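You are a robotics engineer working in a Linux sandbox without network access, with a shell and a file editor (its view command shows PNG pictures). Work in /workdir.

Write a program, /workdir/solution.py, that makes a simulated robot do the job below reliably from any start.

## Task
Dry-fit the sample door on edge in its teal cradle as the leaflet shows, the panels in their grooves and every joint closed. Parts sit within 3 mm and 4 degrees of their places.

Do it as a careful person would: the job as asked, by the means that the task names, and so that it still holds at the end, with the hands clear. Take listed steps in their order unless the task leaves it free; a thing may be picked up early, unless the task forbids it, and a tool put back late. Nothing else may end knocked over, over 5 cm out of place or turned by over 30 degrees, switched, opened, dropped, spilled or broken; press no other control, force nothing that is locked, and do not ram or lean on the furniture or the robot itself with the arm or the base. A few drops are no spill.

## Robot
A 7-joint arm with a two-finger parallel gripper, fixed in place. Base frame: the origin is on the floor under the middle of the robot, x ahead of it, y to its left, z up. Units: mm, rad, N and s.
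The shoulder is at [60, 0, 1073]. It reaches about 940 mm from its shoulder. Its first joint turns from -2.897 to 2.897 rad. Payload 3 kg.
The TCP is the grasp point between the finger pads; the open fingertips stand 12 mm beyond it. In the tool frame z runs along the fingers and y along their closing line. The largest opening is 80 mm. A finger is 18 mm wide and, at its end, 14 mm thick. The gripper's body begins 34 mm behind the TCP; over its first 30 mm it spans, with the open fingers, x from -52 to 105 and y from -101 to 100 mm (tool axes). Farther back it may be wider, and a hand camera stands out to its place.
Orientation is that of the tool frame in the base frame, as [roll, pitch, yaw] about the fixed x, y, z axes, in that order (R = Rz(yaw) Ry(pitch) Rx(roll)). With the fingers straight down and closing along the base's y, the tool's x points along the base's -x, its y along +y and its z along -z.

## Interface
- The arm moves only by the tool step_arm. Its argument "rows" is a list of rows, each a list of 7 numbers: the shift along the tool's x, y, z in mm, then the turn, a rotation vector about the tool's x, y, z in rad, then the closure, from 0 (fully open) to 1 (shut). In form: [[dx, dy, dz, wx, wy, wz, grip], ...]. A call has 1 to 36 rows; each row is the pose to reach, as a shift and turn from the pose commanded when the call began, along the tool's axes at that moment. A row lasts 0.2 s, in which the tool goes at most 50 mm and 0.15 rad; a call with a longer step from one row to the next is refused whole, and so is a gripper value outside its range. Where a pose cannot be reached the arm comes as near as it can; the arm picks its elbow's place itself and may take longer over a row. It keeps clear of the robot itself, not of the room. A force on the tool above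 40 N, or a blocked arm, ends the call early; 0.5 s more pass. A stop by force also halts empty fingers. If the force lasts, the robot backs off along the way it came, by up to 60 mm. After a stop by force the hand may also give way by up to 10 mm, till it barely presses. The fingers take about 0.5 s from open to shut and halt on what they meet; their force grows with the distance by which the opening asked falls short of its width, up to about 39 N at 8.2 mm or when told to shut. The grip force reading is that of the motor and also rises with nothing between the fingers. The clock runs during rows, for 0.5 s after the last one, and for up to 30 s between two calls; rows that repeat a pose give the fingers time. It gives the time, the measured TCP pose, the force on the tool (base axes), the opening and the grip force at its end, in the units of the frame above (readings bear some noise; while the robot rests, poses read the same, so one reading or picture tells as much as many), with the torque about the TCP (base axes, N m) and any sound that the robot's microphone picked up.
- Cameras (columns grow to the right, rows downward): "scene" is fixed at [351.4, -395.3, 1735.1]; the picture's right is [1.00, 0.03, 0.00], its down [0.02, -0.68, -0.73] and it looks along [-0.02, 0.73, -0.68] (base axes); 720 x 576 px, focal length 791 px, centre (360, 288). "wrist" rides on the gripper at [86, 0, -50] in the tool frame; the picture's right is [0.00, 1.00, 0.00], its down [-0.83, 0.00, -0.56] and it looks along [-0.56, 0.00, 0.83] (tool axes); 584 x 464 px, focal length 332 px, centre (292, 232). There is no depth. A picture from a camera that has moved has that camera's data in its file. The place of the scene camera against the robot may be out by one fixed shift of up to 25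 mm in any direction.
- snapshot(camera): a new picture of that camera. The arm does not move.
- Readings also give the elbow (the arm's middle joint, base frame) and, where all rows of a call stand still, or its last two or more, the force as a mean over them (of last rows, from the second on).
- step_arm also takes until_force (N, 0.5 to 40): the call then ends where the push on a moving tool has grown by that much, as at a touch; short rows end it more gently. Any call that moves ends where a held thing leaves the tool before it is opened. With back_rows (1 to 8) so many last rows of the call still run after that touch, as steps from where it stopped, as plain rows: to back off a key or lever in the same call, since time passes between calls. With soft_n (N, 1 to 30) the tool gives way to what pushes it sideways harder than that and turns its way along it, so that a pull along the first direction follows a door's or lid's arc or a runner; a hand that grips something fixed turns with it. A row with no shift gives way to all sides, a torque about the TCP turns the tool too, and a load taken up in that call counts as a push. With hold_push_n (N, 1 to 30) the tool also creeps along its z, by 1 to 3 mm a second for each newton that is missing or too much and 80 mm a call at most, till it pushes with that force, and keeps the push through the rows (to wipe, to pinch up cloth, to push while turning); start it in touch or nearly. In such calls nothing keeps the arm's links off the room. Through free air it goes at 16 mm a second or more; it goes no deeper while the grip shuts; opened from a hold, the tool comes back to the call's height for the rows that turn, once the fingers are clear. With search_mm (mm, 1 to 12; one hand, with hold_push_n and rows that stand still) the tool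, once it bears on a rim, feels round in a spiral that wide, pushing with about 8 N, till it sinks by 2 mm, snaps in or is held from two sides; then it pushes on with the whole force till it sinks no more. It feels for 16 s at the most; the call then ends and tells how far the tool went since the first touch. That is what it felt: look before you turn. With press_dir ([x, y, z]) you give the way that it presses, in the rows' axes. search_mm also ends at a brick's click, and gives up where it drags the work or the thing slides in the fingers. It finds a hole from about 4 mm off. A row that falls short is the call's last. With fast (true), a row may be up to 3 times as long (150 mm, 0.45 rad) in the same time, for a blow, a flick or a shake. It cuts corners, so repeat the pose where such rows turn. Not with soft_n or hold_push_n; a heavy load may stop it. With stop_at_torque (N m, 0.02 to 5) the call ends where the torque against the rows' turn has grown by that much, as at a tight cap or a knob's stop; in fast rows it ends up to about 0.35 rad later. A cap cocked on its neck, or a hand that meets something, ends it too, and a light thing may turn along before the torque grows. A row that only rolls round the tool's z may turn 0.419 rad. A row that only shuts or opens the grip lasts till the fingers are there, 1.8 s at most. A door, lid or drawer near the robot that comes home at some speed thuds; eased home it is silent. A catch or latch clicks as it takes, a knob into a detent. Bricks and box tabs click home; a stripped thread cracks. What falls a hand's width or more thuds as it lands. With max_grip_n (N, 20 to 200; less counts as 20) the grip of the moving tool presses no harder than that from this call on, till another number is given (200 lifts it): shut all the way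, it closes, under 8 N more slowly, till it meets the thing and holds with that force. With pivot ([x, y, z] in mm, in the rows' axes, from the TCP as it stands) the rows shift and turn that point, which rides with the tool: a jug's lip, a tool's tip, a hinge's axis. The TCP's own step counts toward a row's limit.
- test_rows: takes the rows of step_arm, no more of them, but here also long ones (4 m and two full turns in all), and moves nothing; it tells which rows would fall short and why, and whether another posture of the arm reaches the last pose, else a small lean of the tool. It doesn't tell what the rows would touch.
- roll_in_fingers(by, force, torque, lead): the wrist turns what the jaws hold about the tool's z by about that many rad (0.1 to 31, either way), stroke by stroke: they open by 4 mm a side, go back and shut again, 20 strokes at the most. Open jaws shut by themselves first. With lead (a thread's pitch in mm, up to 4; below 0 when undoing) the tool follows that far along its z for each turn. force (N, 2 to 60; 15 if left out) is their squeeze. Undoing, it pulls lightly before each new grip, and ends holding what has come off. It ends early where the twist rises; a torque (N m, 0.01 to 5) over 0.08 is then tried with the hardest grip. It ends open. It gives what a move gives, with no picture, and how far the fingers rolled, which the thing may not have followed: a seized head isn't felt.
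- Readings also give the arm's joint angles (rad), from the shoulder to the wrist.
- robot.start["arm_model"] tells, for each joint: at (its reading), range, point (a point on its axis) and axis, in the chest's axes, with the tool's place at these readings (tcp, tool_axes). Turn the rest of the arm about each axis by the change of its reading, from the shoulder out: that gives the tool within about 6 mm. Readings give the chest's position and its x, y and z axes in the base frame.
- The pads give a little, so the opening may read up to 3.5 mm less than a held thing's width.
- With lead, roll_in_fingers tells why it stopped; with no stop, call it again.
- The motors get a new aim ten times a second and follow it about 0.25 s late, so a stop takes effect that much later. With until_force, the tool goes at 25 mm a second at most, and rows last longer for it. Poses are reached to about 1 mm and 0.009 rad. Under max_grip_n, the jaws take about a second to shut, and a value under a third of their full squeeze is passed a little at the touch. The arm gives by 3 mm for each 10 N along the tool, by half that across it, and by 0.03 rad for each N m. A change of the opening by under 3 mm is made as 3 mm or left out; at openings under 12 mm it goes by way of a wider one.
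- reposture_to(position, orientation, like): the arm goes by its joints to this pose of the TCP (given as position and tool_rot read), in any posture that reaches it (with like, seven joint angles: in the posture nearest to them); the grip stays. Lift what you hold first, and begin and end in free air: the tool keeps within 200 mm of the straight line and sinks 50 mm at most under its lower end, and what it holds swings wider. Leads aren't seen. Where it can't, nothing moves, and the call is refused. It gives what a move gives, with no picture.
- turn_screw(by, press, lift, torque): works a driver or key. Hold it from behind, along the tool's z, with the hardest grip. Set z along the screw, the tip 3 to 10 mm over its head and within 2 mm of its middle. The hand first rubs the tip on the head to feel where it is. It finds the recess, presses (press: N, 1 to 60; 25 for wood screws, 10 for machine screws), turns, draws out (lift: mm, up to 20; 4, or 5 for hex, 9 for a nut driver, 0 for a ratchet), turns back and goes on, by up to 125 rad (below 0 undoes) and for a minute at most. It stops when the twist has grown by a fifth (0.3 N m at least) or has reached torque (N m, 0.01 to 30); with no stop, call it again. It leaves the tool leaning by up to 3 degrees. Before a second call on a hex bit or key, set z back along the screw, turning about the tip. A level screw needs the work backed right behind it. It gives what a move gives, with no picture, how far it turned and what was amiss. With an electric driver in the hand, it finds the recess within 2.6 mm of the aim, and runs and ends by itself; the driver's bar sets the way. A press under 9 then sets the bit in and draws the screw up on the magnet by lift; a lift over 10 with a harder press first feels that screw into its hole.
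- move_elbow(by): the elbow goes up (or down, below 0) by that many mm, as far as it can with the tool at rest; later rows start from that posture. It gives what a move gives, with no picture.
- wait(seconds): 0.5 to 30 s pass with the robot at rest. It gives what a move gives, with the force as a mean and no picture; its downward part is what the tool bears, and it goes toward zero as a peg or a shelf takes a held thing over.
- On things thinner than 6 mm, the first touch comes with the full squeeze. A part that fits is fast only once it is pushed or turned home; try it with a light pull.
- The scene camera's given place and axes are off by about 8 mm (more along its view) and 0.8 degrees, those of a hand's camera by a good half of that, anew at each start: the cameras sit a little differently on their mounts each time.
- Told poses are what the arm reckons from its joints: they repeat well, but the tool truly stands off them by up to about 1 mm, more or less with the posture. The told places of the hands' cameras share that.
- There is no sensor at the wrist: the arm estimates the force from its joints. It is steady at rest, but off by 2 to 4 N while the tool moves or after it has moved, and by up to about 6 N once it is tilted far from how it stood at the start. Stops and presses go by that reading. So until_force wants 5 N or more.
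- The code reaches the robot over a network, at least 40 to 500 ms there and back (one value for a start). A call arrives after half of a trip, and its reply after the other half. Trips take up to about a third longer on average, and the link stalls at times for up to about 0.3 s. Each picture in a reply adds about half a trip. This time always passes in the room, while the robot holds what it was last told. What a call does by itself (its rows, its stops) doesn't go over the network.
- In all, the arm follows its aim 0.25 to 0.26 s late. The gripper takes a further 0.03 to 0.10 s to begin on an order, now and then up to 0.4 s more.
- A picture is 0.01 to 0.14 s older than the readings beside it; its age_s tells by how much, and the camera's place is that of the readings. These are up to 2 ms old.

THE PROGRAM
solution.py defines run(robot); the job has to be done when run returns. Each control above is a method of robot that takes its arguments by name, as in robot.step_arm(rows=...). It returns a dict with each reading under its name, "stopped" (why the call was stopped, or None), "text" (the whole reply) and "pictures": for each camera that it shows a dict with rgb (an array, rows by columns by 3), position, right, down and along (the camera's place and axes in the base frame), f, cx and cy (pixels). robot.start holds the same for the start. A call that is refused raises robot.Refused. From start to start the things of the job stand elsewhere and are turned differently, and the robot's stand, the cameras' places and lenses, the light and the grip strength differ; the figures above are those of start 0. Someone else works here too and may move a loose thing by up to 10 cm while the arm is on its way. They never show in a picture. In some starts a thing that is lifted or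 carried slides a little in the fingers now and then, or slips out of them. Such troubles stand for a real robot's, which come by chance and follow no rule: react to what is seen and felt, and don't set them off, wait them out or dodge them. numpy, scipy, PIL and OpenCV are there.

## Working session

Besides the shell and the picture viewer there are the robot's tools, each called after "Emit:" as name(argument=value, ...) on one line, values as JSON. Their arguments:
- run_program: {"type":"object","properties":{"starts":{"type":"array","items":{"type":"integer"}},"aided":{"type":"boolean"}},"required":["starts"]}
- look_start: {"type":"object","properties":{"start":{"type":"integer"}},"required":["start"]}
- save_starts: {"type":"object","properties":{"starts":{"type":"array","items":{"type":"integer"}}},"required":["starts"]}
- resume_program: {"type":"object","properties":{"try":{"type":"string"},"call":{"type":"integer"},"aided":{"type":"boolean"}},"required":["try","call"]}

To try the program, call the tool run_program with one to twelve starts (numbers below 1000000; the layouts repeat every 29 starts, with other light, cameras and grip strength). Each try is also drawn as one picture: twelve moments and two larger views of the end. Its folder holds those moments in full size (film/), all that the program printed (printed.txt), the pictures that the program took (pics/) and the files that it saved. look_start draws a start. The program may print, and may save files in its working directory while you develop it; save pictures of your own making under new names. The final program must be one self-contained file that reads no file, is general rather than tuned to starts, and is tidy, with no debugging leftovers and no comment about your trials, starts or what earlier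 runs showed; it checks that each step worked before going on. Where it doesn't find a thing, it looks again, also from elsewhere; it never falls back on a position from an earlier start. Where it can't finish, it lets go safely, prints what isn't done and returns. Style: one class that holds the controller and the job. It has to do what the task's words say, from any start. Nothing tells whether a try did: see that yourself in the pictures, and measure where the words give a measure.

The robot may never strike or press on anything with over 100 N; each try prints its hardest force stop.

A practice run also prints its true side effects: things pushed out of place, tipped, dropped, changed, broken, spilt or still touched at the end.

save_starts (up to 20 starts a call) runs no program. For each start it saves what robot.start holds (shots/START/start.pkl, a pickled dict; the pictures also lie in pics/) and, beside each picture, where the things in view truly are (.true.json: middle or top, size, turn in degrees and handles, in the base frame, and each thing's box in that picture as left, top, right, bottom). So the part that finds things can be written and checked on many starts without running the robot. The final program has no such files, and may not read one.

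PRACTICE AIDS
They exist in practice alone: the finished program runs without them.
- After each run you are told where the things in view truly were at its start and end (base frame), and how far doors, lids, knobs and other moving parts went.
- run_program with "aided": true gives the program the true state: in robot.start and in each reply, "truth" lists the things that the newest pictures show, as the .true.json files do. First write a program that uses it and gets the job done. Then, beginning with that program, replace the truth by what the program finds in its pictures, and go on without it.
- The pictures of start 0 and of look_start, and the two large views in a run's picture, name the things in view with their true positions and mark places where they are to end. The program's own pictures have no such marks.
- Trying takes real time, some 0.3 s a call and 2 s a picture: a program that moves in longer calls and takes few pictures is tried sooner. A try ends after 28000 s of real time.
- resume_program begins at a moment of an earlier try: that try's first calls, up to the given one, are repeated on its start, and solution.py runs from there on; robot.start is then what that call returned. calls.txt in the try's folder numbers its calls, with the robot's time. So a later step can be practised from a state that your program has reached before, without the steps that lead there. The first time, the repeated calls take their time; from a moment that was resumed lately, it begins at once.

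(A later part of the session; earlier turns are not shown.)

```bash
cd /workdir/dev; cat p3_vis.py p4_find.py
```

```text
# ---------------------------------------------------------------- pictures

FIXED = [1e-3] * 6
ARM_SIGMA = [0.7, 0.7, 0.7, 0.1, 0.1, 0.1]
MOUNT_SIGMA = [8, 8, 8, 0.45, 0.45, 0.45]
KIT = body("kit", np.eye(4), FIXED)


def make_view(picture, frame, tool=None, gap=80.0, mount=np.eye(4)):
    """A picture with its camera, in the given frame; with the tool's pose, the fingers count as hiding things."""
    told = shift(*picture["position"])
    axes = np.array([picture["right"], picture["down"], picture["along"]]).T
    told[:3, :3] = Rotation.from_matrix(axes).as_matrix()
    told = inv(frame) @ told
    return SimpleNamespace(
        image=cv2.GaussianBlur(picture["rgb"].astype(np.float32), (0, 0), 0.6), focal=picture["f"],
        centre=np.array([picture["cx"], picture["cy"]]) - 0.5, told=told, error=np.eye(4), mount=mount,
        camera=told @ mount, tool=tool, fingers=None if tool is None else finger_shape(gap), tints=None)


def true_tool(view):
    return view.told @ view.error @ inv(view.told) @ view.tool


def project(view, points):
    local = apply(inv(view.camera), points)
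    return local[..., :2] / np.maximum(local[..., 2:], 1.0) * view.focal + view.centre


def in_frame(view, pixels, border=3):
    return ((pixels > border) & (pixels < 2 * view.centre - border)).all(-1)


def sample(image, pixels):
    return cv2.remap(image, pixels.astype(np.float32), None, cv2.INTER_LINEAR, borderMode=cv2.BORDER_REPLICATE)


def hidden(view, points, bodies):
    """Which of the points lie behind a body or a finger."""
    covered = np.zeros(len(points), bool)
    solids = [(SHAPES[b.kind], b.pose, 0.2) for b in bodies]
    if view.fingers:
        solids.append((view.fingers, true_tool(view), -1.5))
    for shape, pose, shrink in solids:
        eye = apply(inv(pose), view.camera[:3, 3])
        rays = (points - view.camera[:3, 3]) @ pose[:3, :3]
        for planes in shape.hulls:
            slope = planes[:, :3] @ rays.T + 1e-9
            crossing = -(planes[:, :3] @ eye + planes[:, 3] + shrink)[:, None] / slope
            enter = np.where(slope < 0, crossing, 0).max(0)
            covered |= np.maximum(enter, 0) < np.where(slope > 0, crossing, 1).min(0).clip(None, 1)
    return covered


def find_edges(view, thing, bodies, reach):
    """For each visible edge point of a body, the offset in pixels to the likeliest edge in the picture."""
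    shape = SHAPES[thing.kind]
    points = apply(thing.pose, shape.points)
    pixels = project(view, points)
    keep = np.flatnonzero(in_frame(view, pixels, reach + 2))
    if thing.kind != "pads":
        keep = keep[~hidden(view, points[keep], bodies)]
    if len(keep) < 5:
        return None
    points, pixels, numbers = points[keep], pixels[keep], shape.numbers[keep]
    along = project(view, points + shape.directions[keep] @ thing.pose[:3, :3].T) - pixels
    normals = along[:, ::-1] * [1, -1] / (np.linalg.norm(along, axis=1, keepdims=True) + 1e-9)
    steps = np.arange(-reach - 1.5, reach + 1.51, 0.5)
    colours = sample(view.image, pixels[:, None] + steps[:, None] * normals[:, None])
    slopes = (colours[:, 2:] - colours[:, :-2]) / (colours[:, 2:] + colours[:, :-2] + 80).mean(2, keepdims=True)
    same = (numbers[1:] == numbers[:-1])[:, None, None]
    pooled = slopes.copy()
    pooled[1:] += np.where(same, slopes[:-1], slopes[1:])
    pooled[:-1] += np.where(same, slopes[1:], slopes[:-1])
    contrast = np.linalg.norm(pooled - 0.5 * pooled.mean(2, keepdims=True), axis=2)
    left, middle, right = contrast[:, :-2], contrast[:, 1:-1], contrast[:, 2:]
    offsets = steps[2:-2] + 0.25 * (left - right) / np.minimum(left - 2 * middle + right, -1e-9)
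    strength = np.where((middle > left) & (middle >= right), middle ** 2 / (middle ** 2 + 0.05 ** 2), 0)
    best = (strength * np.exp(-0.5 * (steps[2:-2] / (0.8 * reach + 0.5)) ** 2)).argmax(1)
    rows = np.arange(len(best))
    return SimpleNamespace(points=points, normals=normals, offsets=np.clip(offsets[rows, best], -reach - 1, reach + 1),
                           strength=strength[rows, best], scale=np.linalg.norm(along, axis=1))


def fit(views, things, others, reaches, settle=False, mounting=False):
    """Moves the things until their edges lie on those of the pictures.

    Each thing carries `sigma`, how far it may shift (mm) and turn (degrees) along its own axes.
    With `settle` each view's `error` (of the told arm pose) is fitted too, with `mounting` their common `mount`.
    """
    sigma = np.array([t.sigma for t in things] + [ARM_SIGMA if settle else FIXED] * len(views)
                     + [MOUNT_SIGMA if mounting else FIXED], float)
    sigma[:, 3:] = np.radians(sigma[:, 3:])
    prior = 1 / sigma.ravel() ** 2
    anchors = [inv(t.pose) for t in things]
    for reach in reaches:
        rows, matches = [], []
        for k, view in enumerate(views):
            for i, thing in enumerate(things + ([body("pads", true_tool(view))] if mounting else [])):
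                found = find_edges(view, thing, things + others, reach)
                if found is None:
                    continue
                local = apply(inv(view.camera), found.points)
                pull = np.c_[found.normals, -(found.normals * local[:, :2]).sum(1) / local[:, 2]]
                pull *= view.focal / local[:, 2:]
                jac = np.zeros((len(pull), len(sigma), 6))
                jac[:, -1] = -np.c_[pull, np.cross(local, pull)]
                if i < len(things):
                    pull = pull @ view.camera[:3, :3].T @ thing.pose[:3, :3]
                    jac[:, i] = np.c_[pull, np.cross(apply(inv(thing.pose), found.points), pull)]
                    jac[:, len(things) + k] = jac[:, -1]
                rows.append(jac.reshape(len(pull), -1))
                matches.append((found.offsets, found.strength))
        if not rows:
            return
        jac, (offsets, strength) = np.concatenate(rows), np.hstack(matches)
        drift = np.concatenate([to_twist(a @ t.pose) for a, t in zip(anchors, things)]
                               + [to_twist(v.error) * settle for v in views] + [to_twist(views[0].mount) * mounting])
        step = np.zeros(len(prior))
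        for scale in np.array([0.6, 0.4, 0.3, 0.25]) * reach:
            weights = 0.1 * strength / (1 + ((offsets - jac @ step) / scale) ** 2) / min(scale, 0.6) ** 2
            step = np.linalg.solve(jac.T * weights @ jac + np.diag(prior), jac.T @ (weights * offsets) - prior * drift)
        changes = [from_twist(twist) for twist in step.reshape(-1, 6)]
        for thing, change in zip(things, changes):
            thing.pose = thing.pose @ change
        for view, change in zip(views, changes[len(things):]):
            if settle or mounting:
                view.error, view.mount = view.error @ change, view.mount @ changes[-1]
                view.camera = view.told @ view.error @ view.mount


def edge_support(views, thing, others, slack=1.0):
    """The share of a body's visible edges that the pictures confirm, the near ones counting more; and their points."""
    found = list(filter(None, (find_edges(view, thing, [thing] + others, 2.5 * slack) for view in views)))
    if not found:
        return 0.0, 0
    hits = np.concatenate([f.strength * np.exp(-0.5 * (f.offsets / slack) ** 2) for f in found])
    return np.average(hits, weights=np.concatenate([f.scale ** 2 + 1e-6 for f in found])), len(hits)


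def plan_view(view, image, plane, xs, ys):
    """The image as seen square on to a plane, and where it is valid."""
    pixels = project(view, apply(plane, np.stack(np.broadcast_arrays(xs, ys[:, None], 0.0), -1)))
    return sample(image, pixels), in_frame(view, pixels)


def find_cradle(view, shoulder, height):
    """Score and rough kit pose of the teal bar that best matches the cradle's base."""
    red, green, blue = np.log(view.image + 8).transpose(2, 0, 1)
    tint = (green + blue) / 2 - red
    tint -= np.clip(np.percentile(tint, 75), -0.1, 0.1)
    teal = np.clip((tint - 0.12) / 0.15, 0, 1) * np.clip((0.25 - np.abs(green - blue)) / 0.1, 0, 1)
    xs, ys = np.arange(-700, 701, 5.0), np.arange(250, 951, 5.0)
    best = (-1.0, None)
    for angle in range(-180, 0, 3):
        plane = shift(shoulder[0], shoulder[1], height) @ turn(z=angle)
        seen, valid = plan_view(view, teal.astype(np.float32), plane @ shift(z=CRADLE_FLOOR), xs, ys)
        inner, outer = (cv2.boxFilter(seen * valid, -1, size, normalize=False) for size in ((73, 17), (93, 37)))
        score = inner / (73 * 17) - 1.5 * (outer - inner) / (93 * 37 - 73 * 17)
        row, column = np.unravel_index(score.argmax(), score.shape)
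        if score[row, column] > best[0]:
            best = (score[row, column], plane @ shift(xs[column], ys[row]))
    return best


def mount_from_pads(views):
    """A first guess of the hand camera's mounting error, from where the open fingers' pads show."""
    grey = np.log(np.mean([view.image.mean(2) for view in views], 0) + 20)
    points = SHAPES["pads"].points[::2]
    inward = np.sign(points[:, 1:2]) * [0, 44.5, 0] + [5, 0, -3] - points
    inward *= 1.3 / np.linalg.norm(inward, axis=1, keepdims=True)
    shifts = np.array(list(product(np.arange(-18, 18.1), np.arange(-18, 18.1), np.arange(-24, 24.1, 2))))
    view = views[0]
    levels = []
    for side in (points - inward, points + inward):
        local = apply(inv(view.told) @ view.tool, side)[:, None] - shifts
        pixels = local[..., :2] / local[..., 2:] * view.focal + view.centre
        levels.append(np.hstack([sample(grey, part) for part in np.array_split(pixels, 2, 1)]))
    return shift(*shifts[np.tanh(2 * (levels[0] - levels[1])).mean(0).argmax()])


# ---------------------------------------------------------------- finding parts

RANDOM = np.random.default_rng(0)
SURE = 0.72             # a fit with this support needs no rivals


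def tints(view):
    """Per pixel how much it looks like wood and like a pale tenon, judged against the grey board."""
    if view.tints is None:
        shades = np.log(view.image + 4)
        spots = np.array(list(product(range(-430, 431, 10), range(-150, 151, 10), [0])))
        spots = spots[in_frame(view, project(view, spots))]
        spots = spots[~hidden(view, spots, [KIT])]
        if len(spots) > 20:
            colours = sample(shades, project(view, spots)[None])[0]
            warmth = colours[:, 0] - colours[:, 2]
            shades = shades - np.median(colours[warmth <= np.percentile(warmth, 40)], 0)
        red, green, blue = shades.transpose(2, 0, 1)
        wood = np.clip((red - blue - 0.12) / 0.15, 0, 1) * np.clip((red - green - 0.03) / 0.08, 0, 1)
        view.tints = np.dstack([wood, 2 * green - red - blue]).astype(np.float32)
    return view.tints


def silhouette(view, solids):
    """1 where the picture shows one of these shapes, each given with its pose and a margin in pixels."""
    mask = np.zeros(view.image.shape[:2], np.float32)
    for shape, pose, margin in solids:
        for corners in shape.corners:
            outline = cv2.convexHull(project(view, apply(pose, corners)).astype(np.int32))
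            cv2.polylines(cv2.fillConvexPoly(mask, outline, 1), [outline], True, 1, margin)
    return mask


def plan_maps(views, known, height, xs, ys):
    """Edge direction (two layers) and woodiness at one height, averaged over the views; known parts are left out."""
    total, count = np.zeros((len(ys), len(xs), 3), np.float32), np.full((len(ys), len(xs), 1), 0.3, np.float32)
    for view in views:
        covered = silhouette(view, [(view.fingers, true_tool(view), 15)] + [(SHAPES[b.kind], b.pose, 1) for b in known])
        layers = np.dstack([np.log(view.image + 30), tints(view)[..., 0], 1 - covered])
        seen, valid = plan_view(view, layers, shift(z=height), xs, ys)
        colour = seen[..., :3] - 0.5 * seen[..., :3].mean(2, keepdims=True)
        gx, gy = (cv2.Sobel(colour, -1, *order) / 4 for order in ((1, 0), (0, 1)))
        energy = (gx * gx + gy * gy).sum(2) + 0.04 ** 2
        weight = (valid * seen[..., 4])[..., None]
        total += weight * np.dstack([(gy * gy - gx * gx).sum(2) / energy, -2 * (gx * gy).sum(2) / energy, seen[..., 3]])
        count += weight
    return cv2.GaussianBlur(total / count, (0, 0), 0.8)


def find_rectangles(views, known, length, width, height, most):
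    """Poses (x along the length) of the best wooden rectangles of that size that face up at that height."""
    pixel = 2.0
    xs, ys = np.arange(-600, 541, pixel), np.arange(-280, 301, pixel)
    maps = plan_maps(views, known, height, xs, ys)
    best, angles = np.full(maps.shape[:2], -1.0), np.zeros(maps.shape[:2])
    side = int(np.hypot(length, width) / pixel / 2) + 3
    u, v = np.meshgrid(*[np.arange(-side, side + 1) * pixel] * 2)
    for angle in np.radians(np.arange(0, 180, 450 / length)):
        along, across = np.abs(u * np.cos(angle) + v * np.sin(angle)), np.abs(v * np.cos(angle) - u * np.sin(angle))
        sides = np.maximum(0, 2 - np.abs(across - width / 2)) * (along < length / 2)
        ends = np.maximum(0, 2 - np.abs(along - length / 2)) * (across < width / 2)
        inside = (along < length / 2 - 3) & (across < width / 2 - 3)
        edges = maps[..., 0] * np.cos(2 * angle) + maps[..., 1] * np.sin(2 * angle)
        score = (cv2.filter2D(edges, -1, 0.7 * sides / sides.sum() - 0.3 * ends / ends.sum())
                 + cv2.filter2D(maps[..., 2], -1, inside / inside.sum()) - 1)
        angles[score > best] = np.degrees(angle)
        best = np.maximum(best, score)
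    peaks = np.argwhere((best == cv2.dilate(best, np.ones((9, 9)))) & (best > 0.03))
    peaks = peaks[np.argsort(-best[tuple(peaks.T)])[:most]]
    return [shift(xs[column], ys[row], height) @ turn(z=angles[row, column]) for row, column in peaks]


def stray_wood(view, known):
    """Per pixel 1 for wood on the board that no known body accounts for, -1 where no part is, 0 where that can't be told."""
    board, cradle, holders = (silhouette(view, [(SHAPES[kind], np.eye(4), 3)]) for kind in ("board", "cradle", "slots"))
    covered = silhouette(view, [(view.fingers, true_tool(view), 15)] + [(SHAPES[b.kind], b.pose, 3) for b in known])
    wood = tints(view)[..., 0]
    signs = wood * np.maximum(cv2.erode(board, np.ones((13, 13))), cradle) - (1 - wood) * (1 - cradle)
    return cv2.GaussianBlur(signs * (1 - covered) * (1 - holders), (0, 0), 1.5)


def stray_poses(views, kind, known, groups=16, size=200):
    """Rough poses in which a part would cover the stray wood in all views; each group of random guesses breeds one."""
    half = HALF_SIZES[family(kind)]
    cells = half * list(product(*[np.linspace(-1, 1, 2 * n + 1)[1::2] for n in np.ceil(np.sqrt(half / 2)).astype(int)]))
    maps = [stray_wood(view, known) for view in views]

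    def cover(points):
        for view, signs in zip(views, maps):
            pixels = project(view, points)
            yield sample(signs, pixels) * in_frame(view, pixels)

    places = RANDOM.uniform([-460, -180, 0], [460, 180, 130], (300, 300, 3))
    places = RANDOM.permutation(places.reshape(-1, 3)[np.argsort(sum(cover(places)), None)[-groups * size:]])
    axes = Rotation.random(len(places), RANDOM).as_matrix()
    for spread in np.geomspace(25, 1.5, 20):
        noise = RANDOM.normal(size=(len(places), 6)) * spread * RANDOM.random((len(places), 1))
        places = places + noise[:, :3] / 2
        axes = axes @ Rotation.from_rotvec(noise[:, 3:] / np.sqrt(half @ half - half ** 2)).as_matrix()
        merit = -2 * places[:, 2] - 40 * np.maximum(0, np.abs(axes[:, 2]) @ half - places[:, 2] - 4)
        for view, covered in zip(views, cover(places[:, None] + cells @ axes.transpose(0, 2, 1))):
            rays = view.camera[:3, 3] - places
            area = np.abs((rays[:, None] @ axes)[:, 0]) @ (half.prod() / half) / np.linalg.norm(rays, axis=1)
            merit += area * covered.mean(1)
        best = np.argsort(-merit.reshape(groups, size))[:, :size // 10] + size * np.arange(groups)[:, None]
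        places, axes = places[np.tile(best, 10).ravel()], axes[np.tile(best, 10).ravel()]
    return [np.r_[np.c_[rot, place], [[0, 0, 0, 1]]] for rot, place in zip(axes[::size], places[::size])]


def best_fit(views, kind, guesses, others, sigma, reaches=(6, 4, 3, 2, 1.5)):
    """The best supported of the fits from several first guesses, as a body with its `support`."""
    things = [body(kind, guess, sigma) for guess in guesses]
    for thing in things:
        fit(views, [thing], others, reaches)
        share, thing.count = edge_support(views, thing, others)
        thing.support = share * min(1.0, thing.count / (25 * len(views)))
    return max(things, key=lambda thing: thing.support)


def likeliest(views, kind, guesses, others, slack, most):
    """The few guesses that the pictures support best as they are."""
    shares = [edge_support(views, body(kind, guess), others, slack)[0] for guess in guesses]
    return [guesses[i] for i in np.argsort(shares)[::-1][:most]]


def fit_in_hand(view, part, grasp, others):
    """Fits a held part. Unless the grasp is firm it settles a little, and may have slid across the pads."""
    if grasp.firm:
        return best_fit([view], part.kind, [part.pose], others, [0.4, 0.7, 0.4, 0.5, 1, 0.5], (5, 3, 2, 1.5))
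    closing = np.abs(grasp.settled[:3, 1]).round()
    sigma, reaches = np.r_[3 - 2.3 * closing, 0.7 + 3.3 * closing], (14, 10, 7, 5, 3, 2, 1.5)
    stayed = best_fit([view], part.kind, [part.pose], others, sigma, reaches)
    if stayed.support > 0.55:
        return stayed
    short, long = np.eye(3)[np.argsort(HALF_SIZES[family(part.kind)] * (1 - closing))[1:]]
    guesses = [part.pose @ shift(*a * short + b * long) for a, b in product(range(-16, 17, 4), range(-24, 25, 8))]
    slid = best_fit([view], part.kind, likeliest([view], part.kind, guesses, [], 4, 8), others, sigma, reaches)
    return slid if slid.support > stayed.support + 0.2 else stayed


def fit_in_door(view, part, others, sure):
    """Fits a part of the door; unless it sits home with a support of `sure`, it may be caught on its way down or lean."""
    near = (4, 3, 2, 1.5)
    play, guesses = 2, [part.pose @ shift(x) for x in (0, -5, 5)]
    if part.kind == "bottom stile":
        play, guesses = 0.2, [shift(-part.pose[0, 3]) @ part.pose]
    if part.kind == "top stile":
        guesses = likeliest([view], "stile ends", [part.pose @ shift(x) for x in np.arange(-60, 61, 1.5)], others, 1, 1)
    seated = best_fit([view], part.kind, guesses, others, [play, 0.5, 0.2, 0.2, 0.1, 0.3], near)
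    if seated.count < 20:
        seated.pose, seated.support = part.pose, woodiness(view, part)
        return seated
    if seated.support > sure:
        return seated
    caught = [seated.pose @ shift(z=z) @ turn(y=tilt) for z, tilt in ((9, 0), (4.5, 1.7), (4.5, -1.7), (9, 3.2), (9, -3.2))]
    leaning = [shift(z=STILE_TOP) @ turn(x=lean) @ shift(z=-STILE_TOP) @ part.pose for lean in (-8, -6, -3.5, 3.5, 6, 8)]
    astray = best_fit([view], part.kind, caught + leaning, others, [play, 1, 3, 1.5, 1.5, 0.5], near)
    return astray if astray.support > seated.support + 0.18 else seated


def shade(view, thing, others, xs, ys, zs):
    """Mean log colour over a grid of points on a body, or None where most of them can't be seen."""
    points = apply(thing.pose, list(product(xs, ys, zs)))
    pixels = project(view, points)
    seen = in_frame(view, pixels) & ~hidden(view, points, [thing] + others)
    return np.log(sample(view.image, pixels[seen][None])[0] + 10).mean(0) if seen.mean() > 0.5 else None


def woodiness(view, panel):
    """How much of a panel's face shows as wood."""
    points = apply(panel.pose, list(product(range(-30, 31, 10), [0], range(-40, 41, 10))))
    return sample(tints(view)[..., 0], project(view, points)[None]).mean()


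def groove_signs(views, rail, others):
    """For both sides of a rail, how much its tenons' corners differ from their middles: they are cut away at a groove."""
    signs = {-1: [], 1: []}
    for view, side, end in product(views, (-1, 1), (-1, 1)):
        eye = apply(inv(rail.pose), view.camera[:3, 3])
        if abs(eye[1]) > 0.5 * np.linalg.norm(eye):
            corner, middle = (shade(view, rail, others, side * np.array(xs), [2.9 * np.sign(eye[1])],
                                    end * np.array([58, 59.5, 61])) for xs in ((16, 18, 20), (3, 6, 9)))
            if corner is not None and middle is not None:
                signs[side].append(np.linalg.norm(corner - middle - 0.7 * (corner - middle).mean()))
    return [np.median(signs[side]) if signs[side] else 0.1 for side in (-1, 1)]


def name_rails(views, rails, known):
    """Tells the mid rail from the end rails and turns each end rail's frame towards its groove."""
    signs = [groove_signs(views, rail, known + [r for r in rails if r is not rail]) for rail in rails]
    both = [min(pair) for pair in signs]
    mid_known = any(b.kind == "mid rail" for b in known)
    ends_known = sum(b.kind == "end rail" for b in known)
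    for rail, (left, right), sign in zip(rails, signs, both):
        is_mid = not mid_known and sign == max(both) and (sign > 0.12 or len(rails) + ends_known == 3)
        rail.kind = "mid rail" if is_mid else "end rail"
        if left > right:
            rail.pose = rail.pose @ turn(z=180)


def name_stiles(views, stiles, known):
    """Turns each stile's groove, which shows as a dark line, the right way; if it points up, that is the bottom stile."""
    for stile in stiles:
        others, darkness = known + [other for other in stiles if other is not stile], []
        for z in (22.6, -22.6):
            pairs = [[shade(view, stile, others, range(-140, 141, 20), ys, [z]) for ys in ((-7, 7), (-1, 1))] for view in views]
            steps = [np.abs(lips - groove).mean() for lips, groove in pairs if lips is not None and groove is not None]
            darkness.append(np.mean(steps) if steps else 0.1)
        if darkness[0] > darkness[1]:
            stile.pose = stile.pose @ turn(x=180)
    if stiles and not any(b.kind == "bottom stile" for b in known):
        stile = min(stiles, key=lambda stile: stile.pose[2, 2])
        if stile.pose[2, 2] < -0.5 or sum("stile" in b.kind for b in known + stiles) == 2:
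            stile.kind, stile.pose = "bottom stile", stile.pose @ turn(x=180)


def find_leaflet(views, others):
    guesses = [shift(x, y, -11) @ turn(z=yaw) for x, y, yaw in product(range(-48, 49, 16), (164, 182), (-2, 3))]
    return best_fit(views, "leaflet", guesses, others, [10, 8, 0.1, 0.05, 0.05, 3])


def has_space(thing, others):
    """Whether a part could lie like this; as grooves aren't cut out of the boxes, some overlap is allowed."""
    return all(gap_between([thing], [other]) > (-6 if other is KIT else -4 if other.kind == thing.kind == "panel" else -12)
               for other in others)


def find_parts(views, known, last_seen, least, anywhere=False):
    """The parts that the views show with at least this support, besides the known ones; they have yet to be named."""
    found, doubtful = [], []

    def wanted(kind):
        return sum(family(b.kind) == family(kind) for b in known + found) < PARTS[family(kind)]

    def accept(thing):
        if wanted(thing.kind) and has_space(thing, [KIT] + known + found):
            found.append(thing)

    def collect(kind, candidates, sigma, reaches=(6, 4, 3, 2, 1.5)):
        for guesses in takewhile(lambda _: wanted(kind), candidates() if wanted(kind) else []):
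            thing = best_fit(views, kind, guesses, [KIT] + known + found, sigma, reaches)
            (accept if thing.support > SURE else doubtful.append)(thing)

    def stiles_on_edge():
        return [[top @ shift(0, dy, dz - 22.5) for dy in (0, -6, 6) for dz in (0, -12)]
                for top in find_rectangles(views, known, 320, 19, 45, 4) + find_rectangles(views, known, 320, 19, 33, 3)]

    def stiles_lying():
        return [[top @ shift(z=dz - 9.5) @ turn(x=90 * side + roll) for side in (-1, 1) for dz, roll in ((0, 0), (6, 15), (6, -15))]
                for top in find_rectangles(views, known, 320, 45, 19, 3)]

    def rails_lying():
        poses = [(0, 0, 0), (12, 0, 0), (-6, 0, 0), (0, 10, 0), (0, -10, 0), (-2, 0, 15), (-2, 0, -15)]
        return [[top @ shift(z=dz - 9.5) @ turn(z=90) @ turn(x=90) @ turn(x=pitch, z=roll) for dz, pitch, roll in poses]
                for top in find_rectangles(views, known, 110, 45, 19, 8)]

    def in_slots(slots, height):
        return lambda: [[shift(x + dx, y, height) for dx in (0, -8, 8, -24, 24)] for x, y in slots]

    def in_groove(kind, height, span):
        guesses = [shift(x, 0, height) for x in range(-span, span + 1, 4)]
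        return lambda: [likeliest(views, kind, guesses, known + found, 2, 3)]

    def astray(kind, *changes):
        return lambda: [[pose @ change for pose in stray_poses(views, kind, known + found) for change in (np.eye(4), *changes)]]

    for part in last_seen:
        kind = {"stile": "top stile"}.get(family(part.kind), family(part.kind))
        collect(kind, lambda: [[part.pose @ turn(x=180 * (part.kind == "bottom stile"))]], [6, 6, 6, 4, 4, 4])
    collect("panel", in_slots(PANEL_STANDS, 64.5), [6, 1, 1, 2, 1, 1])
    collect("top stile", stiles_on_edge, [8, 6, 6, 4, 2, 2])
    collect("top stile", stiles_lying, [8, 6, 6, 8, 2, 2])
    collect("rail", rails_lying, [8, 8, 8, 6, 6, 8])
    collect("rail", in_slots(RAIL_HOLDERS, HOLDER_HEIGHT + 55), [6, 1, 1, 2, 2, 2])
    for kind, height, span in [("top stile", STILE_TOP - 22.5, 0), ("top stile", MIDDLE + 77.5, 40),
                               *[("rail", MIDDLE, 136)] * 3, *[("panel", MIDDLE, 104)] * 2]:
        collect(kind, in_groove(kind, height, span), [3, 2, 1, 3, 1, 1])
    if anywhere:
        for kind, *changes in [("top stile", turn(x=180), shift(20), shift(-20)), ("panel", turn(y=90)), ("rail", turn(z=90))]:
            collect(kind, astray(kind, *changes), [10] * 6, (12, 9, 6, 4, 3, 2, 1.5))
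    for thing in sorted(doubtful, key=lambda thing: -thing.support):
        if thing.support > least:
            accept(thing)
    return found


def refine(views, found, known):
    """Fits the parts again now that it is known what hides them; a stile's place along its length shows only at its ends."""
    for part in found:
        others, guesses = [KIT] + known + [other for other in found if other is not part], [part.pose]
        if "stile" in part.kind:
            guesses = likeliest(views, "stile ends", [part.pose @ shift(x) for x in np.arange(-30, 31, 1.5)], others, 1, 1)
        part.pose = best_fit(views, part.kind, guesses, others, [3] * 6, (3, 2, 1.5)).pose


def name_parts(views, found, known):
    for name, kind in ((name_stiles, "top stile"), (name_rails, "rail")):
        name(views, [b for b in found if b.kind == kind], [KIT] + known + [b for b in found if b.kind != kind])
    for part in found:
        top_up(part)
```

```bash
cd /workdir/dev; cat p5_grasp.py; sed -n 1,330p p6_job.py
```

```text
# ---------------------------------------------------------------- grasps

HAND = hand_boxes()
HOVER = 70.0            # from how far off a part is measured before it is gripped
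FINGERTIP = 11.5        # how far the fingers reach beyond the TCP


def option(cost, pose, settled, width, opening, firm=False):
    """A way to hold a part: the tool's pose in the part's frame as it comes, and once the pads have squared the part.

    In a firm grasp the part hangs below the fingers and keeps its place in them.
    """
    return SimpleNamespace(cost=cost, pose=pose, settled=settled, width=width, opening=opening, firm=firm)


def points_down(tool):
    return tool[..., 2, 2] < -0.3


def top_grasps(part):
    """Grasps over the top edge of a part, across its thickness."""
    _, half, top = HALF_SIZES[family(part.kind)]
    if "stile" in part.kind:
        places, depths, rolls = (0, -30, 30, -60, 60), (18, 13, 9, 6), (0, -3, 3, -5.5, 5.5, -8, 8, -13, 13)
    else:
        places, depths, rolls = (0,), (24 if part.kind == "panel" else 18, 14), (0,)
    options = []
    for x, depth, roll, heading, tilt in product(places, depths, rolls, (0, 180), (0, -12, 12, -24, 24)):
        poses = (shift(x, 0, top - depth) @ turn(z=heading) @ turn(x=r) @ turn(y=tilt) @ turn(x=180) for r in (roll, 0))
        cost = (x / 21) ** 2 + abs(roll) / 4 + abs(tilt) / 8 + (depths[0] - depth) / 12 + (depth < 8) / 2 + 4 * (abs(roll) > 10)
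        options.append(option(cost, *poses, 2 * half, 2 * half + 22, firm=True))
    return options


def upper_sides(part):
    """For each long side that faces up, two frames with y into it and z along it, and the part's half sizes in them."""
    lengthwise = turn(y=90 * ("stile" in part.kind))
    frames = [lengthwise @ turn(z=side) @ turn(y=end) for side, end in product((0, 90, 180, 270), (0, 180))]
    return [(frame, np.abs(frame[:3, :3]).T @ HALF_SIZES[family(part.kind)])
            for frame in frames if (part.pose @ frame)[2, 1] < -0.3]


def side_grasps(part, places, leans, rolls=(0,)):
    """Grasps over a long side of a lying rail or stile; `lean` is the fingers' angle to its length, 90 being square."""
    options = []
    for frame, (across, high, _) in upper_sides(part):
        depths = (5.5, 3, 0.5) if high < 10 else (16, 10, 5)
        for (i, place), (j, lean), (k, depth), roll in product(*map(enumerate, (places, leans, depths)), rolls):
            poses = [frame @ shift(0, depth - high, place) @ turn(z=r) @ turn(x=lean) @ turn(z=-90) @ turn(x=180) for r in (roll, 0)]
            options += [option(0.5 * i + 0.5 * j + 0.83 * k + abs(roll) / 4 + n, *poses, 2 * across, 2 * across + room)
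                        for n, room in enumerate((27, 15, 8)) if room > 5 + abs(roll) / 3]
    return options


def moving_grasps(part):
    """All grasps by which a stile or rail can be moved elsewhere as it is."""
    if upright(part):
        return top_grasps(part)
    return side_grasps(part, (0, 15, -15, 30, -30, 40, -40, 48, -48), (90, 75, 105, 60, 120, 50), (0, -6, 6, -12, 12))


def easy_grasps(part):
    """A few grasps of a lying part that leave the fingers plenty of room."""
    return [grasp for grasp in side_grasps(part, (0, 35, -35), (90, 60, 120)) if grasp.opening > grasp.width + 20]


def scoops():
    """Grasps of a leaning panel's edge or corner. The hand may come in steeper than the panel, which then swings into line."""
    anchors = [(x, 64.5, 0) for x in (0, -35, 35)] + [(side * 55, z, side * tilt) for side in (-1, 1)
                                                      for z, tilt in ((64.5, 45), (64.5, 32), (64.5, 55), (42, 55), (20, 55))]
    options = []
    for flip, (x, z, tilt), skew, side, reach in product(HALF_TURNS, anchors, (0, 15, 28, 38, 47, 55, 62), (-1, 1), (20, 14, 7)):
        edge = flip @ shift(x, 0, z) @ turn(y=tilt) @ turn(x=180)
        depth = reach + 6 * bool(tilt)
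        span = (depth * np.sin(np.radians(skew)) + 6) / np.cos(np.radians(skew))
        pose = edge @ shift(y=-3 * side) @ turn(x=skew * side) @ shift(0, side * span / 2, depth - FINGERTIP)
        cost = skew / 15 + (20 - reach) ** 2 / 36 + abs(x) / 70 + abs(tilt) / 60 + (64.5 - z) / 30
        options.append(option(cost, pose, edge @ shift(z=depth - FINGERTIP), 6.0, span + 16))
    return options


def fingertip_presses(part):
    """Ways to put both fingertips on the upper side of a lying part; wide apart they steer it best."""
    spreads = [(56, 0, 0)] + [(22, place, 0) for place in (-25, 25)] + list(product([12], (0, -30, 30), (-45, 45, 90)))
    options = []
    for (frame, half), (opening, place, yaw), lean in product(upper_sides(part), spreads, (0, 20, -20, 35, -35, 48, -48)):
        pose = (frame @ shift(0, -half[1], place) @ turn(y=yaw) @ turn(z=lean) @ turn(x=-90)
                @ shift(-9 * np.sign(lean), 0, -FINGERTIP))
        options.append(option(abs(lean) / 30 - opening / 15 + abs(place) / 30, pose, pose, 0.0, opening))
    return sorted(options, key=lambda press: press.cost)


def hand_is_clear(poses, opening, obstacles, margin=1.0):
    """For each tool pose, whether fingers and hand keep clear of the obstacles."""
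    poses = np.reshape(poses, (-1, 4, 4))
    near = np.linalg.norm(obstacles[0][:, :3, 3] - poses[:, :3, 3].mean(0), axis=1) - np.linalg.norm(obstacles[1], axis=1)
    near = near < 250 + np.linalg.norm(np.ptp(poses[:, :3, 3], axis=0))
    obstacles = obstacles[0][near], obstacles[1][near]
    if not near.any():
        return np.ones(len(poses), bool)
    return (clearance(poses, finger_boxes(opening), obstacles) > margin) & (clearance(poses, HAND, obstacles) > margin + 3)


def way_out(tool, opening, obstacles, part):
    """The direction in which the open hand can leave a part: straight up or else backwards; None if it has no room.

    With the part in its fingers it always goes straight up.
    """
    def is_clear(way, things):
        return hand_is_clear([shift(*way * d) @ tool for d in (0, 12, 24, 35, HOVER)], opening, things).all()

    up, back = np.array([0, 0, 1.0]), -tool[:3, 2]
    if not (hand_is_clear(tool, opening, obstacles)[0] and is_clear(up, obstacles)):
        return None
    if back[2] > 0.6 and (part is None or is_clear(up, part)):
        return up
    return back if is_clear(back, obstacles) and (part is None or is_clear(back, part)) else None

# ---------------------------------------------------------------- the job

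TABLE = body("table", np.eye(4))
BOARD_BELOW_SHOULDER = 341.0
SWING_HEIGHT = 130.0
MOST_MOVES = 45
MOST_MISHAPS = 8
SURVEY = [([0, -30, 0], 430, -90, 0), ([-300, -30, 0], 420, -90, 5), ([-300, -60, 0], 400, 150, 30),
          ([-60, -60, 0], 400, 150, 30), ([230, -50, 30], 420, 180, 15)]
SEARCH = [([300, -30, 0], 420, -90, 5), ([0, 90, 0], 380, 180, 25), ([-120, 90, 0], 380, 0, 25),
          ([0, -150, 0], 380, -90, 0), ([-450, 40, 0], 420, -90, 0)]
STILE_SPOTS = [(216, 95), (-230, 105), (200, -135), (-200, -135), (0, -135), (260, -135), (-260, -135)]
RAIL_SPOTS = [(x, -118) for x in (0, 90, -90, 180, 45, -45, 135, -150, 250, -210, 320, -280)]
END_SPOTS = [(-230, -125), (230, -125), (0, -120), (-380, -125), (380, -125), (-360, 110), (-110, -120), (110, -120), (230, 110)]
FRONT = ([0, 0, 115], 300, -90, -25)
LEAFLET = [SimpleNamespace(name=name, kind=kind, pose=pose) for name, kind, pose in (
    ("bottom stile", "bottom stile", shift(z=STILE_TOP - 22.5)),
    ("left end rail", "end rail", shift(-137.5, 0, MIDDLE)),
    ("left panel", "panel", shift(-68.75, 0, MIDDLE - 0.5)),
    ("mid rail", "mid rail", shift(z=MIDDLE)),
    ("right end rail", "end rail", shift(137.5, 0, MIDDLE) @ turn(z=180)),
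    ("right panel", "panel", shift(68.75, 0, MIDDLE - 0.5)),
    ("top stile", "top stile", shift(z=MIDDLE + 77.5)))]
FINISHED = [body(step.kind, shift(0, y, 3) @ step.pose) for step in LEAFLET[:-1] for y in (-4, 4)]


def camera_pose(target, distance, heading, tilt):
    """The tool's pose from which the hand camera looks at the target."""
    return (shift(*target) @ turn(z=heading) @ turn(y=-tilt) @ turn(x=180)
            @ shift(0.561 * distance - 86, 0, 50 - 0.828 * distance))


def in_door(part):
    x, y, z = part.pose[:3, 3]
    return upright(part) and abs(y) < 0.1 * z + 3 and abs(x) < 150


def fallen(part):
    """Whether a stile is not on edge the right way up, or a panel stands in no slot."""
    if part.kind != "panel":
        return "stile" in part.kind and not upright(part)
    in_stand = any((np.abs(part.pose[:3, 3] - [x, y, 64.5]) < [50, 6, 6]).all() for x, y in PANEL_STANDS)
    return not (in_door(part) or upright(part) and in_stand)


def in_place(part, step):
    """Whether a part sits home; one that is only just put in has to be closer than one that was passed before."""
    limit = 2.6 if part.kind == "panel" or part.step is step else 1.6
    offsets = [apart(part.pose, pose) for pose in same_poses(step.kind, step.pose)]
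    return part.kind == step.kind and any(distance < limit and angle < 2.5 for distance, angle in offsets)


def lift_to_clear(kind, pose, others):
    """How far a part has to be above this pose to be free of everything."""
    lifts = np.arange(0, 200, 2.0)
    gaps = clearance([shift(z=z) @ pose for z in lifts], boxes_of([body(kind, np.eye(4))]), boxes_of(others))
    return lifts[gaps < 3].max(initial=0) + 3


def stays_up(start, end):
    """Whether a part that is dragged like this stays on the board, or on the table if it lies there."""
    on_board = [(np.abs(pose[:2, 3]) < limit).all() for pose, limit in ((start, [440, 160]), (end, [425, 145]))]
    return on_board[1] or not on_board[0] and end[1, 3] > -180


def cheapest(plans):
    return min(filter(None, plans), key=lambda plan: plan.cost, default=None)


class Mishap(Exception):
    """Something did not go as planned; the scene has to be looked over before going on."""


class DoorFitter:
    """Moves the arm, keeps track of the parts and works through the leaflet."""

    def __init__(self, robot):
        self.robot = robot
        self.arm = arm_model(robot.start)
        self.reading = robot.start
        self.frame = np.eye(4)      # the kit frame in the base frame
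        self.aim = self.tool        # the tool pose last commanded, in the base frame
        self.mount = np.eye(4)      # the hand camera's mounting error
        self.bias = np.eye(4)       # where the tool truly is, seen from its told pose
        self.closure = 0.0
        self.fixtures = [KIT, TABLE]
        self.parts = []
        self.held = None
        self.errand = None          # the plan by which the held part was taken
        self.gripped = None         # the held part's pose in the tool frame when the fingers shut
        self.in_hand = None         # the same as last measured
        self.misses = []            # tool poses at which a grip has failed

    # ------------------------------------------------------------ state

    @property
    def tool(self):
        """The tool's pose as the arm tells it."""
        pose = shift(*self.reading["position"])
        pose[:3, :3] = Rotation.from_euler("xyz", self.reading["tool_rot"]).as_matrix()
        return inv(self.frame) @ pose

    @property
    def joints(self):
        return np.array(self.reading["joint angles"])

    @property
    def gap(self):
        return self.reading["finger_gap"]

    def around(self, part=None):
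        """All known bodies but this one."""
        return [b for b in self.fixtures + self.parts if b is not part]

    def other_parts(self, part):
        return [other for other in self.parts if other is not part]

    def steps_left(self):
        return [step for step in LEAFLET if not any(part.step is step for part in self.parts)]

    def take_note(self, reply):
        self.reading = reply
        if self.held:
            self.held.pose = self.tool @ self.bias @ self.in_hand
            if self.gap < self.errand.grasp.width - 4:
                part, self.held = self.held, None
                part.pose = self.errand.start.pose
                raise Mishap(f"the {part.kind} slipped out of the fingers")

    # ------------------------------------------------------------ moving

    def glide(self, goal, pace=25.0, touch=None):
        """Moves the tool straight to the goal, `pace` mm a row; tells whether something stopped it."""
        while True:
            start = self.aim
            twist = to_twist(inv(start) @ self.frame @ goal)
            count = int(max(np.linalg.norm(twist[:3]) / pace, np.linalg.norm(twist[3:]) / 0.08)) + 1
            shares = np.arange(1, min(count, 36) + 1) / count
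            rows = [[*(twist * share).tolist(), self.closure] for share in shares]
            self.reading = self.robot.step_arm(rows=rows, **({"until_force": touch} if touch else {}))
            stopped, reached = bool(self.reading["stopped"]), self.frame @ self.tool
            gone = (inv(start) @ reached)[:3, 3] @ twist[:3] / max(twist[:3] @ twist[:3], 1.0)
            self.aim = start @ from_twist(twist * (np.clip(gone, 0, 1) if stopped else shares[-1]))
            if stopped and apart(self.aim, reached)[0] > 2:
                self.aim = reached
            self.take_note(self.reading)
            if stopped and "blocked" in self.reading["stopped"]:
                raise Mishap("the arm was blocked")
            if stopped or count <= 36:
                return stopped

    def move(self, goal, pace=25.0, touch=None):
        """Glides through what should be free air, and makes sure of getting there."""
        for _ in range(2):
            if self.glide(goal, pace, touch):
                raise Mishap(f"the arm was stopped: {self.reading['stopped']}")
            if apart(self.tool, goal)[0] < 3:
                return
            log("short", to_twist(inv(goal) @ self.tool), self.reading["force"])
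            self.aim = self.frame @ self.tool
        raise Mishap("the arm did not get where it was sent")

    def rise(self, height, pace=10.0):
        self.move(shift(z=height) @ inv(self.frame) @ self.aim, pace)

    def set_fingers(self, opening):
        closure = float(np.clip(1 - opening / 80, 0, 1))
        if closure != self.closure:
            self.closure = closure
            self.take_note(self.robot.step_arm(rows=[[0, 0, 0, 0, 0, 0, closure]] * 2))

    def follow(self, poses, joints):
        """Joint angles for poses close to the posture `joints`, or None if one is out of reach; a level hand needs more room."""
        solved, arrived = solve_joints(self.arm, self.frame @ np.array(poses), np.tile(joints, (len(poses), 1)), 24, 0.15)
        least = LEAST_ROOM * (3 if poses[0][2, 2] > -0.55 else 1)
        return solved if arrived.all() and joint_room(self.arm, solved).min() > least else None

    def has_room(self, tools, margin):
        """For each tool pose, whether the hand keeps this margin, and what it holds enough more to slide in the fingers."""
        obstacles = boxes_of(self.around(self.held))
        room = hand_is_clear(tools, self.gap, obstacles, margin)
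        if self.held:
            room &= clearance(tools @ self.in_hand, boxes_of([body(self.held.kind, np.eye(4))]), obstacles) > margin + 20
        return room

    def headroom(self, pose):
        """How far the tool has to be above this pose to swing freely."""
        heights = max(0.0, SWING_HEIGHT - pose[2, 3]) + np.arange(0, 241, 20.0)
        return heights[self.has_room(np.array([shift(z=z) @ pose for z in heights]), 25).argmax()]

    def swings_clear(self, start, end):
        """Whether the joints can turn evenly from one posture to the other; the arm won't if the tool sinks far."""
        tools, points, _ = forward(self.arm, np.linspace(start, end, 10 + int(25 * np.abs(end - start).max())))
        return (tools[:, 2, 3].min() > tools[[0, -1], 2, 3].min() - 30 and self.has_room(inv(self.frame) @ tools, 20).all()
                and link_clearance(apply(inv(self.frame), points), boxes_of(self.around(self.held))).min() > 12)

    def find_way(self, start, end):
        """A short, low and clear way between two postures, if any, through postures drawn towards a point high over the board."""
        shoulder = apply(inv(self.frame), self.arm.points[0])
        hub = apply(self.frame, [shoulder[0] / 2, -60, shoulder[2] + 150])
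        stops = np.repeat(np.linspace(start, end, 9), 5, axis=0)
        poses = forward(self.arm, stops)[0]
        poses[:, :3, 3] += np.tile([0.12, 0.25, 0.45, 0.7, 1.0], 9)[:, None] * (hub - poses[:, :3, 3]) * [0.3, 0.3, 1]
        stops = np.clip(solve_joints(self.arm, poses, stops, 16, 0.1)[0], self.arm.low + LEAST_ROOM, self.arm.high - LEAST_ROOM)
        stops = np.vstack([start, end, stops])
        heights = np.maximum(forward(self.arm, stops)[0][:, 2, 3] - self.frame[2, 3], 0)
        lengths = 0.2 + np.linalg.norm(stops[:, None] - stops, axis=2) + (heights[:, None] + heights) / 500
        while True:
            onward, way = dijkstra(lengths, indices=1, return_predecessors=True)[1], [0]
            if onward[0] < 0:
                return None
            while way[-1] != 1:
                way.append(onward[way[-1]])
            blocked = next(((a, b) for a, b in zip(way, way[1:]) if not self.swings_clear(stops[a], stops[b])), None)
            if blocked is None:
                return stops[way[1:]]
            lengths[blocked] = lengths[blocked[::-1]] = 0

    def swing(self, joints, splits=3):
        """Goes to a posture by the joints; if that is refused, in parts, and the shortest of those straight."""
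        pose = forward(self.arm, joints[None])[0][0]
        try:
            self.reading = self.robot.reposture_to(
                position=pose[:3, 3].tolist(), like=joints.tolist(),
                orientation=Rotation.from_matrix(pose[:3, :3]).as_euler("xyz").tolist())
        except self.robot.Refused:
            if splits:
                self.swing((self.joints + joints) / 2, splits - 1)
                self.swing(joints, splits - 1)
            else:
                self.move(inv(self.frame) @ pose)
            return
        astray = self.reading["stopped"] or apart(pose, self.frame @ self.tool)[0] > 3
        self.aim = self.frame @ self.tool if astray else pose
        self.take_note(self.reading)
        if self.reading["stopped"]:
            raise Mishap(f"the arm was stopped: {self.reading['stopped']}")

    def travel(self, goal, joints):
        """Goes to a pose with the given posture: straight up out of tight places, across, and straight down."""
        for extra in (0, 70, 140):
            up, down = self.headroom(self.tool) + extra / 3, self.headroom(goal) + extra
            if up > 1:
                self.rise(up, 25)
            end = solve_joints(self.arm, self.frame @ shift(z=down) @ goal, joints[None], 24, 0.15 * bool(down))[0][0]
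            way = self.find_way(self.joints, end)
            if way is not None:
                break
        else:
            raise Mishap("no clear way was found")
        self.bias = np.eye(4)
        for stop in way:
            for between in np.linspace(self.joints, stop, 2 + int(np.abs(stop - self.joints)[:6].max() / 1.7))[1:]:
                self.swing(between)
        if apart(inv(self.frame) @ self.aim, goal)[0] > 0.5:
            self.move(goal)

    def posture_for(self, poses, obstacles):
        """Joint angles for the last of these tool poses, if the arm can go straight from there to the others."""
        for joints in postures(self.arm, self.frame @ poses[0], self.joints)[:4]:
            path = self.follow(poses, joints)
            if path is not None and link_clearance(apply(inv(self.frame), forward(self.arm, path)[1]), obstacles).min() > 3:
                return path[-1]
        return None

    # ------------------------------------------------------------ looking

    def look(self):
        """A picture from the hand, lined up with the kit and with the bottom stile once that is fitted."""
        view = make_view(self.robot.snapshot(camera="wrist")["pictures"]["wrist"], self.frame, self.tool, self.gap, self.mount)
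        fit([view], [body("kit", np.eye(4), FIXED)], self.fixtures[2:] + self.parts, [5, 3, 2, 1.5], settle=True)
        self.bias = inv(view.tool) @ true_tool(view)
        return view

    def go_to_look(self, target, distance, heading, tilt):
        obstacles = boxes_of(self.around(self.held))
        for turned, tilted in product((0, 25, -25, 50, -50), (0, 12, -12)):
            pose = camera_pose(target, distance, heading + turned, tilt + tilted)
            joints = self.posture_for([pose], obstacles)
            if joints is not None and hand_is_clear(pose, 80, obstacles, 15)[0]:
                self.travel(pose, joints)
                return True
        return False

    def glimpse_kit(self):
        """The kit's rough place and the leaflet from the scene camera; the arm moves aside if it hides the cradle."""
        shoulder, picture = self.arm.points[0], self.robot.start["pictures"]["scene"]
        for aside in (-0.5, 1.0, -0.5):
            scene = make_view(picture, np.eye(4))
            score, rough = find_cradle(scene, shoulder, shoulder[2] - BOARD_BELOW_SHOULDER)
            if score > 0.3:
                kit = body("kit", rough, [20, 20, 15, 1, 1, 3])
                fit([scene], [kit], [], [12, 9, 7, 5, 3, 2, 1.5])
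                scene.camera = inv(kit.pose) @ scene.camera
                self.frame, self.fixtures = rough, [KIT, TABLE, find_leaflet([scene], [KIT])]
                return
            self.rise(max(0.0, shoulder[2] + 100 - self.aim[2, 3]), 25)
            self.swing(self.joints + [aside, 0, 0, 0, 0, 0, 0])
            picture = self.robot.snapshot(camera="scene")["pictures"]["scene"]
        raise Mishap("the cradle is not to be seen")

    def find_kit(self):
        """Sets the kit frame and the hand camera's mounting from a round of pictures, and finds the parts in them."""
        self.glimpse_kit()
        shots = [(self.robot.snapshot(camera="wrist")["pictures"]["wrist"], self.frame @ self.tool)
                 for spot in SURVEY if self.go_to_look(*spot)]
        if not shots:
            raise Mishap("the kit is out of reach")
        mount = mount_from_pads([make_view(picture, np.eye(4), tool) for picture, tool in shots])
        views = [make_view(picture, np.eye(4), tool, 80, mount) for picture, tool in shots]
        rough = find_cradle(views[0], self.arm.points[0], self.frame[2, 3])[1]
        kit = body("kit", rough, [20, 20, 10, 0.01, 0.01, 3])
        fit(views[:1], [kit], [], [10, 7, 5, 3])
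        fit(views, [kit], [], [12, 9, 6])
        fit(views, [kit], [], [6, 5, 4, 3, 2, 1.5, 1.5], settle=True, mounting=True)
        log("kit", edge_support(views, kit, []), to_twist(views[0].mount), self.fixtures[2])
        if edge_support(views, kit, [])[0] < 0.45:
            raise Mishap("the cradle could not be measured")
        self.frame, self.mount = kit.pose, views[0].mount
        for view in views:
            view.told, view.tool, view.camera = (inv(self.frame) @ p for p in (view.told, view.tool, view.camera))
        self.take_stock(views)

    def take_stock(self, views):
        """Finds the parts outside the door anew, looking from further places while some are missing."""
        fitted = [part for part in self.parts if in_door(part)]
        last_seen = [part for part in self.parts if not in_door(part)]
        found = find_parts(views, fitted, last_seen, 0.55)
        if len(fitted + found) < len(LEAFLET):
```

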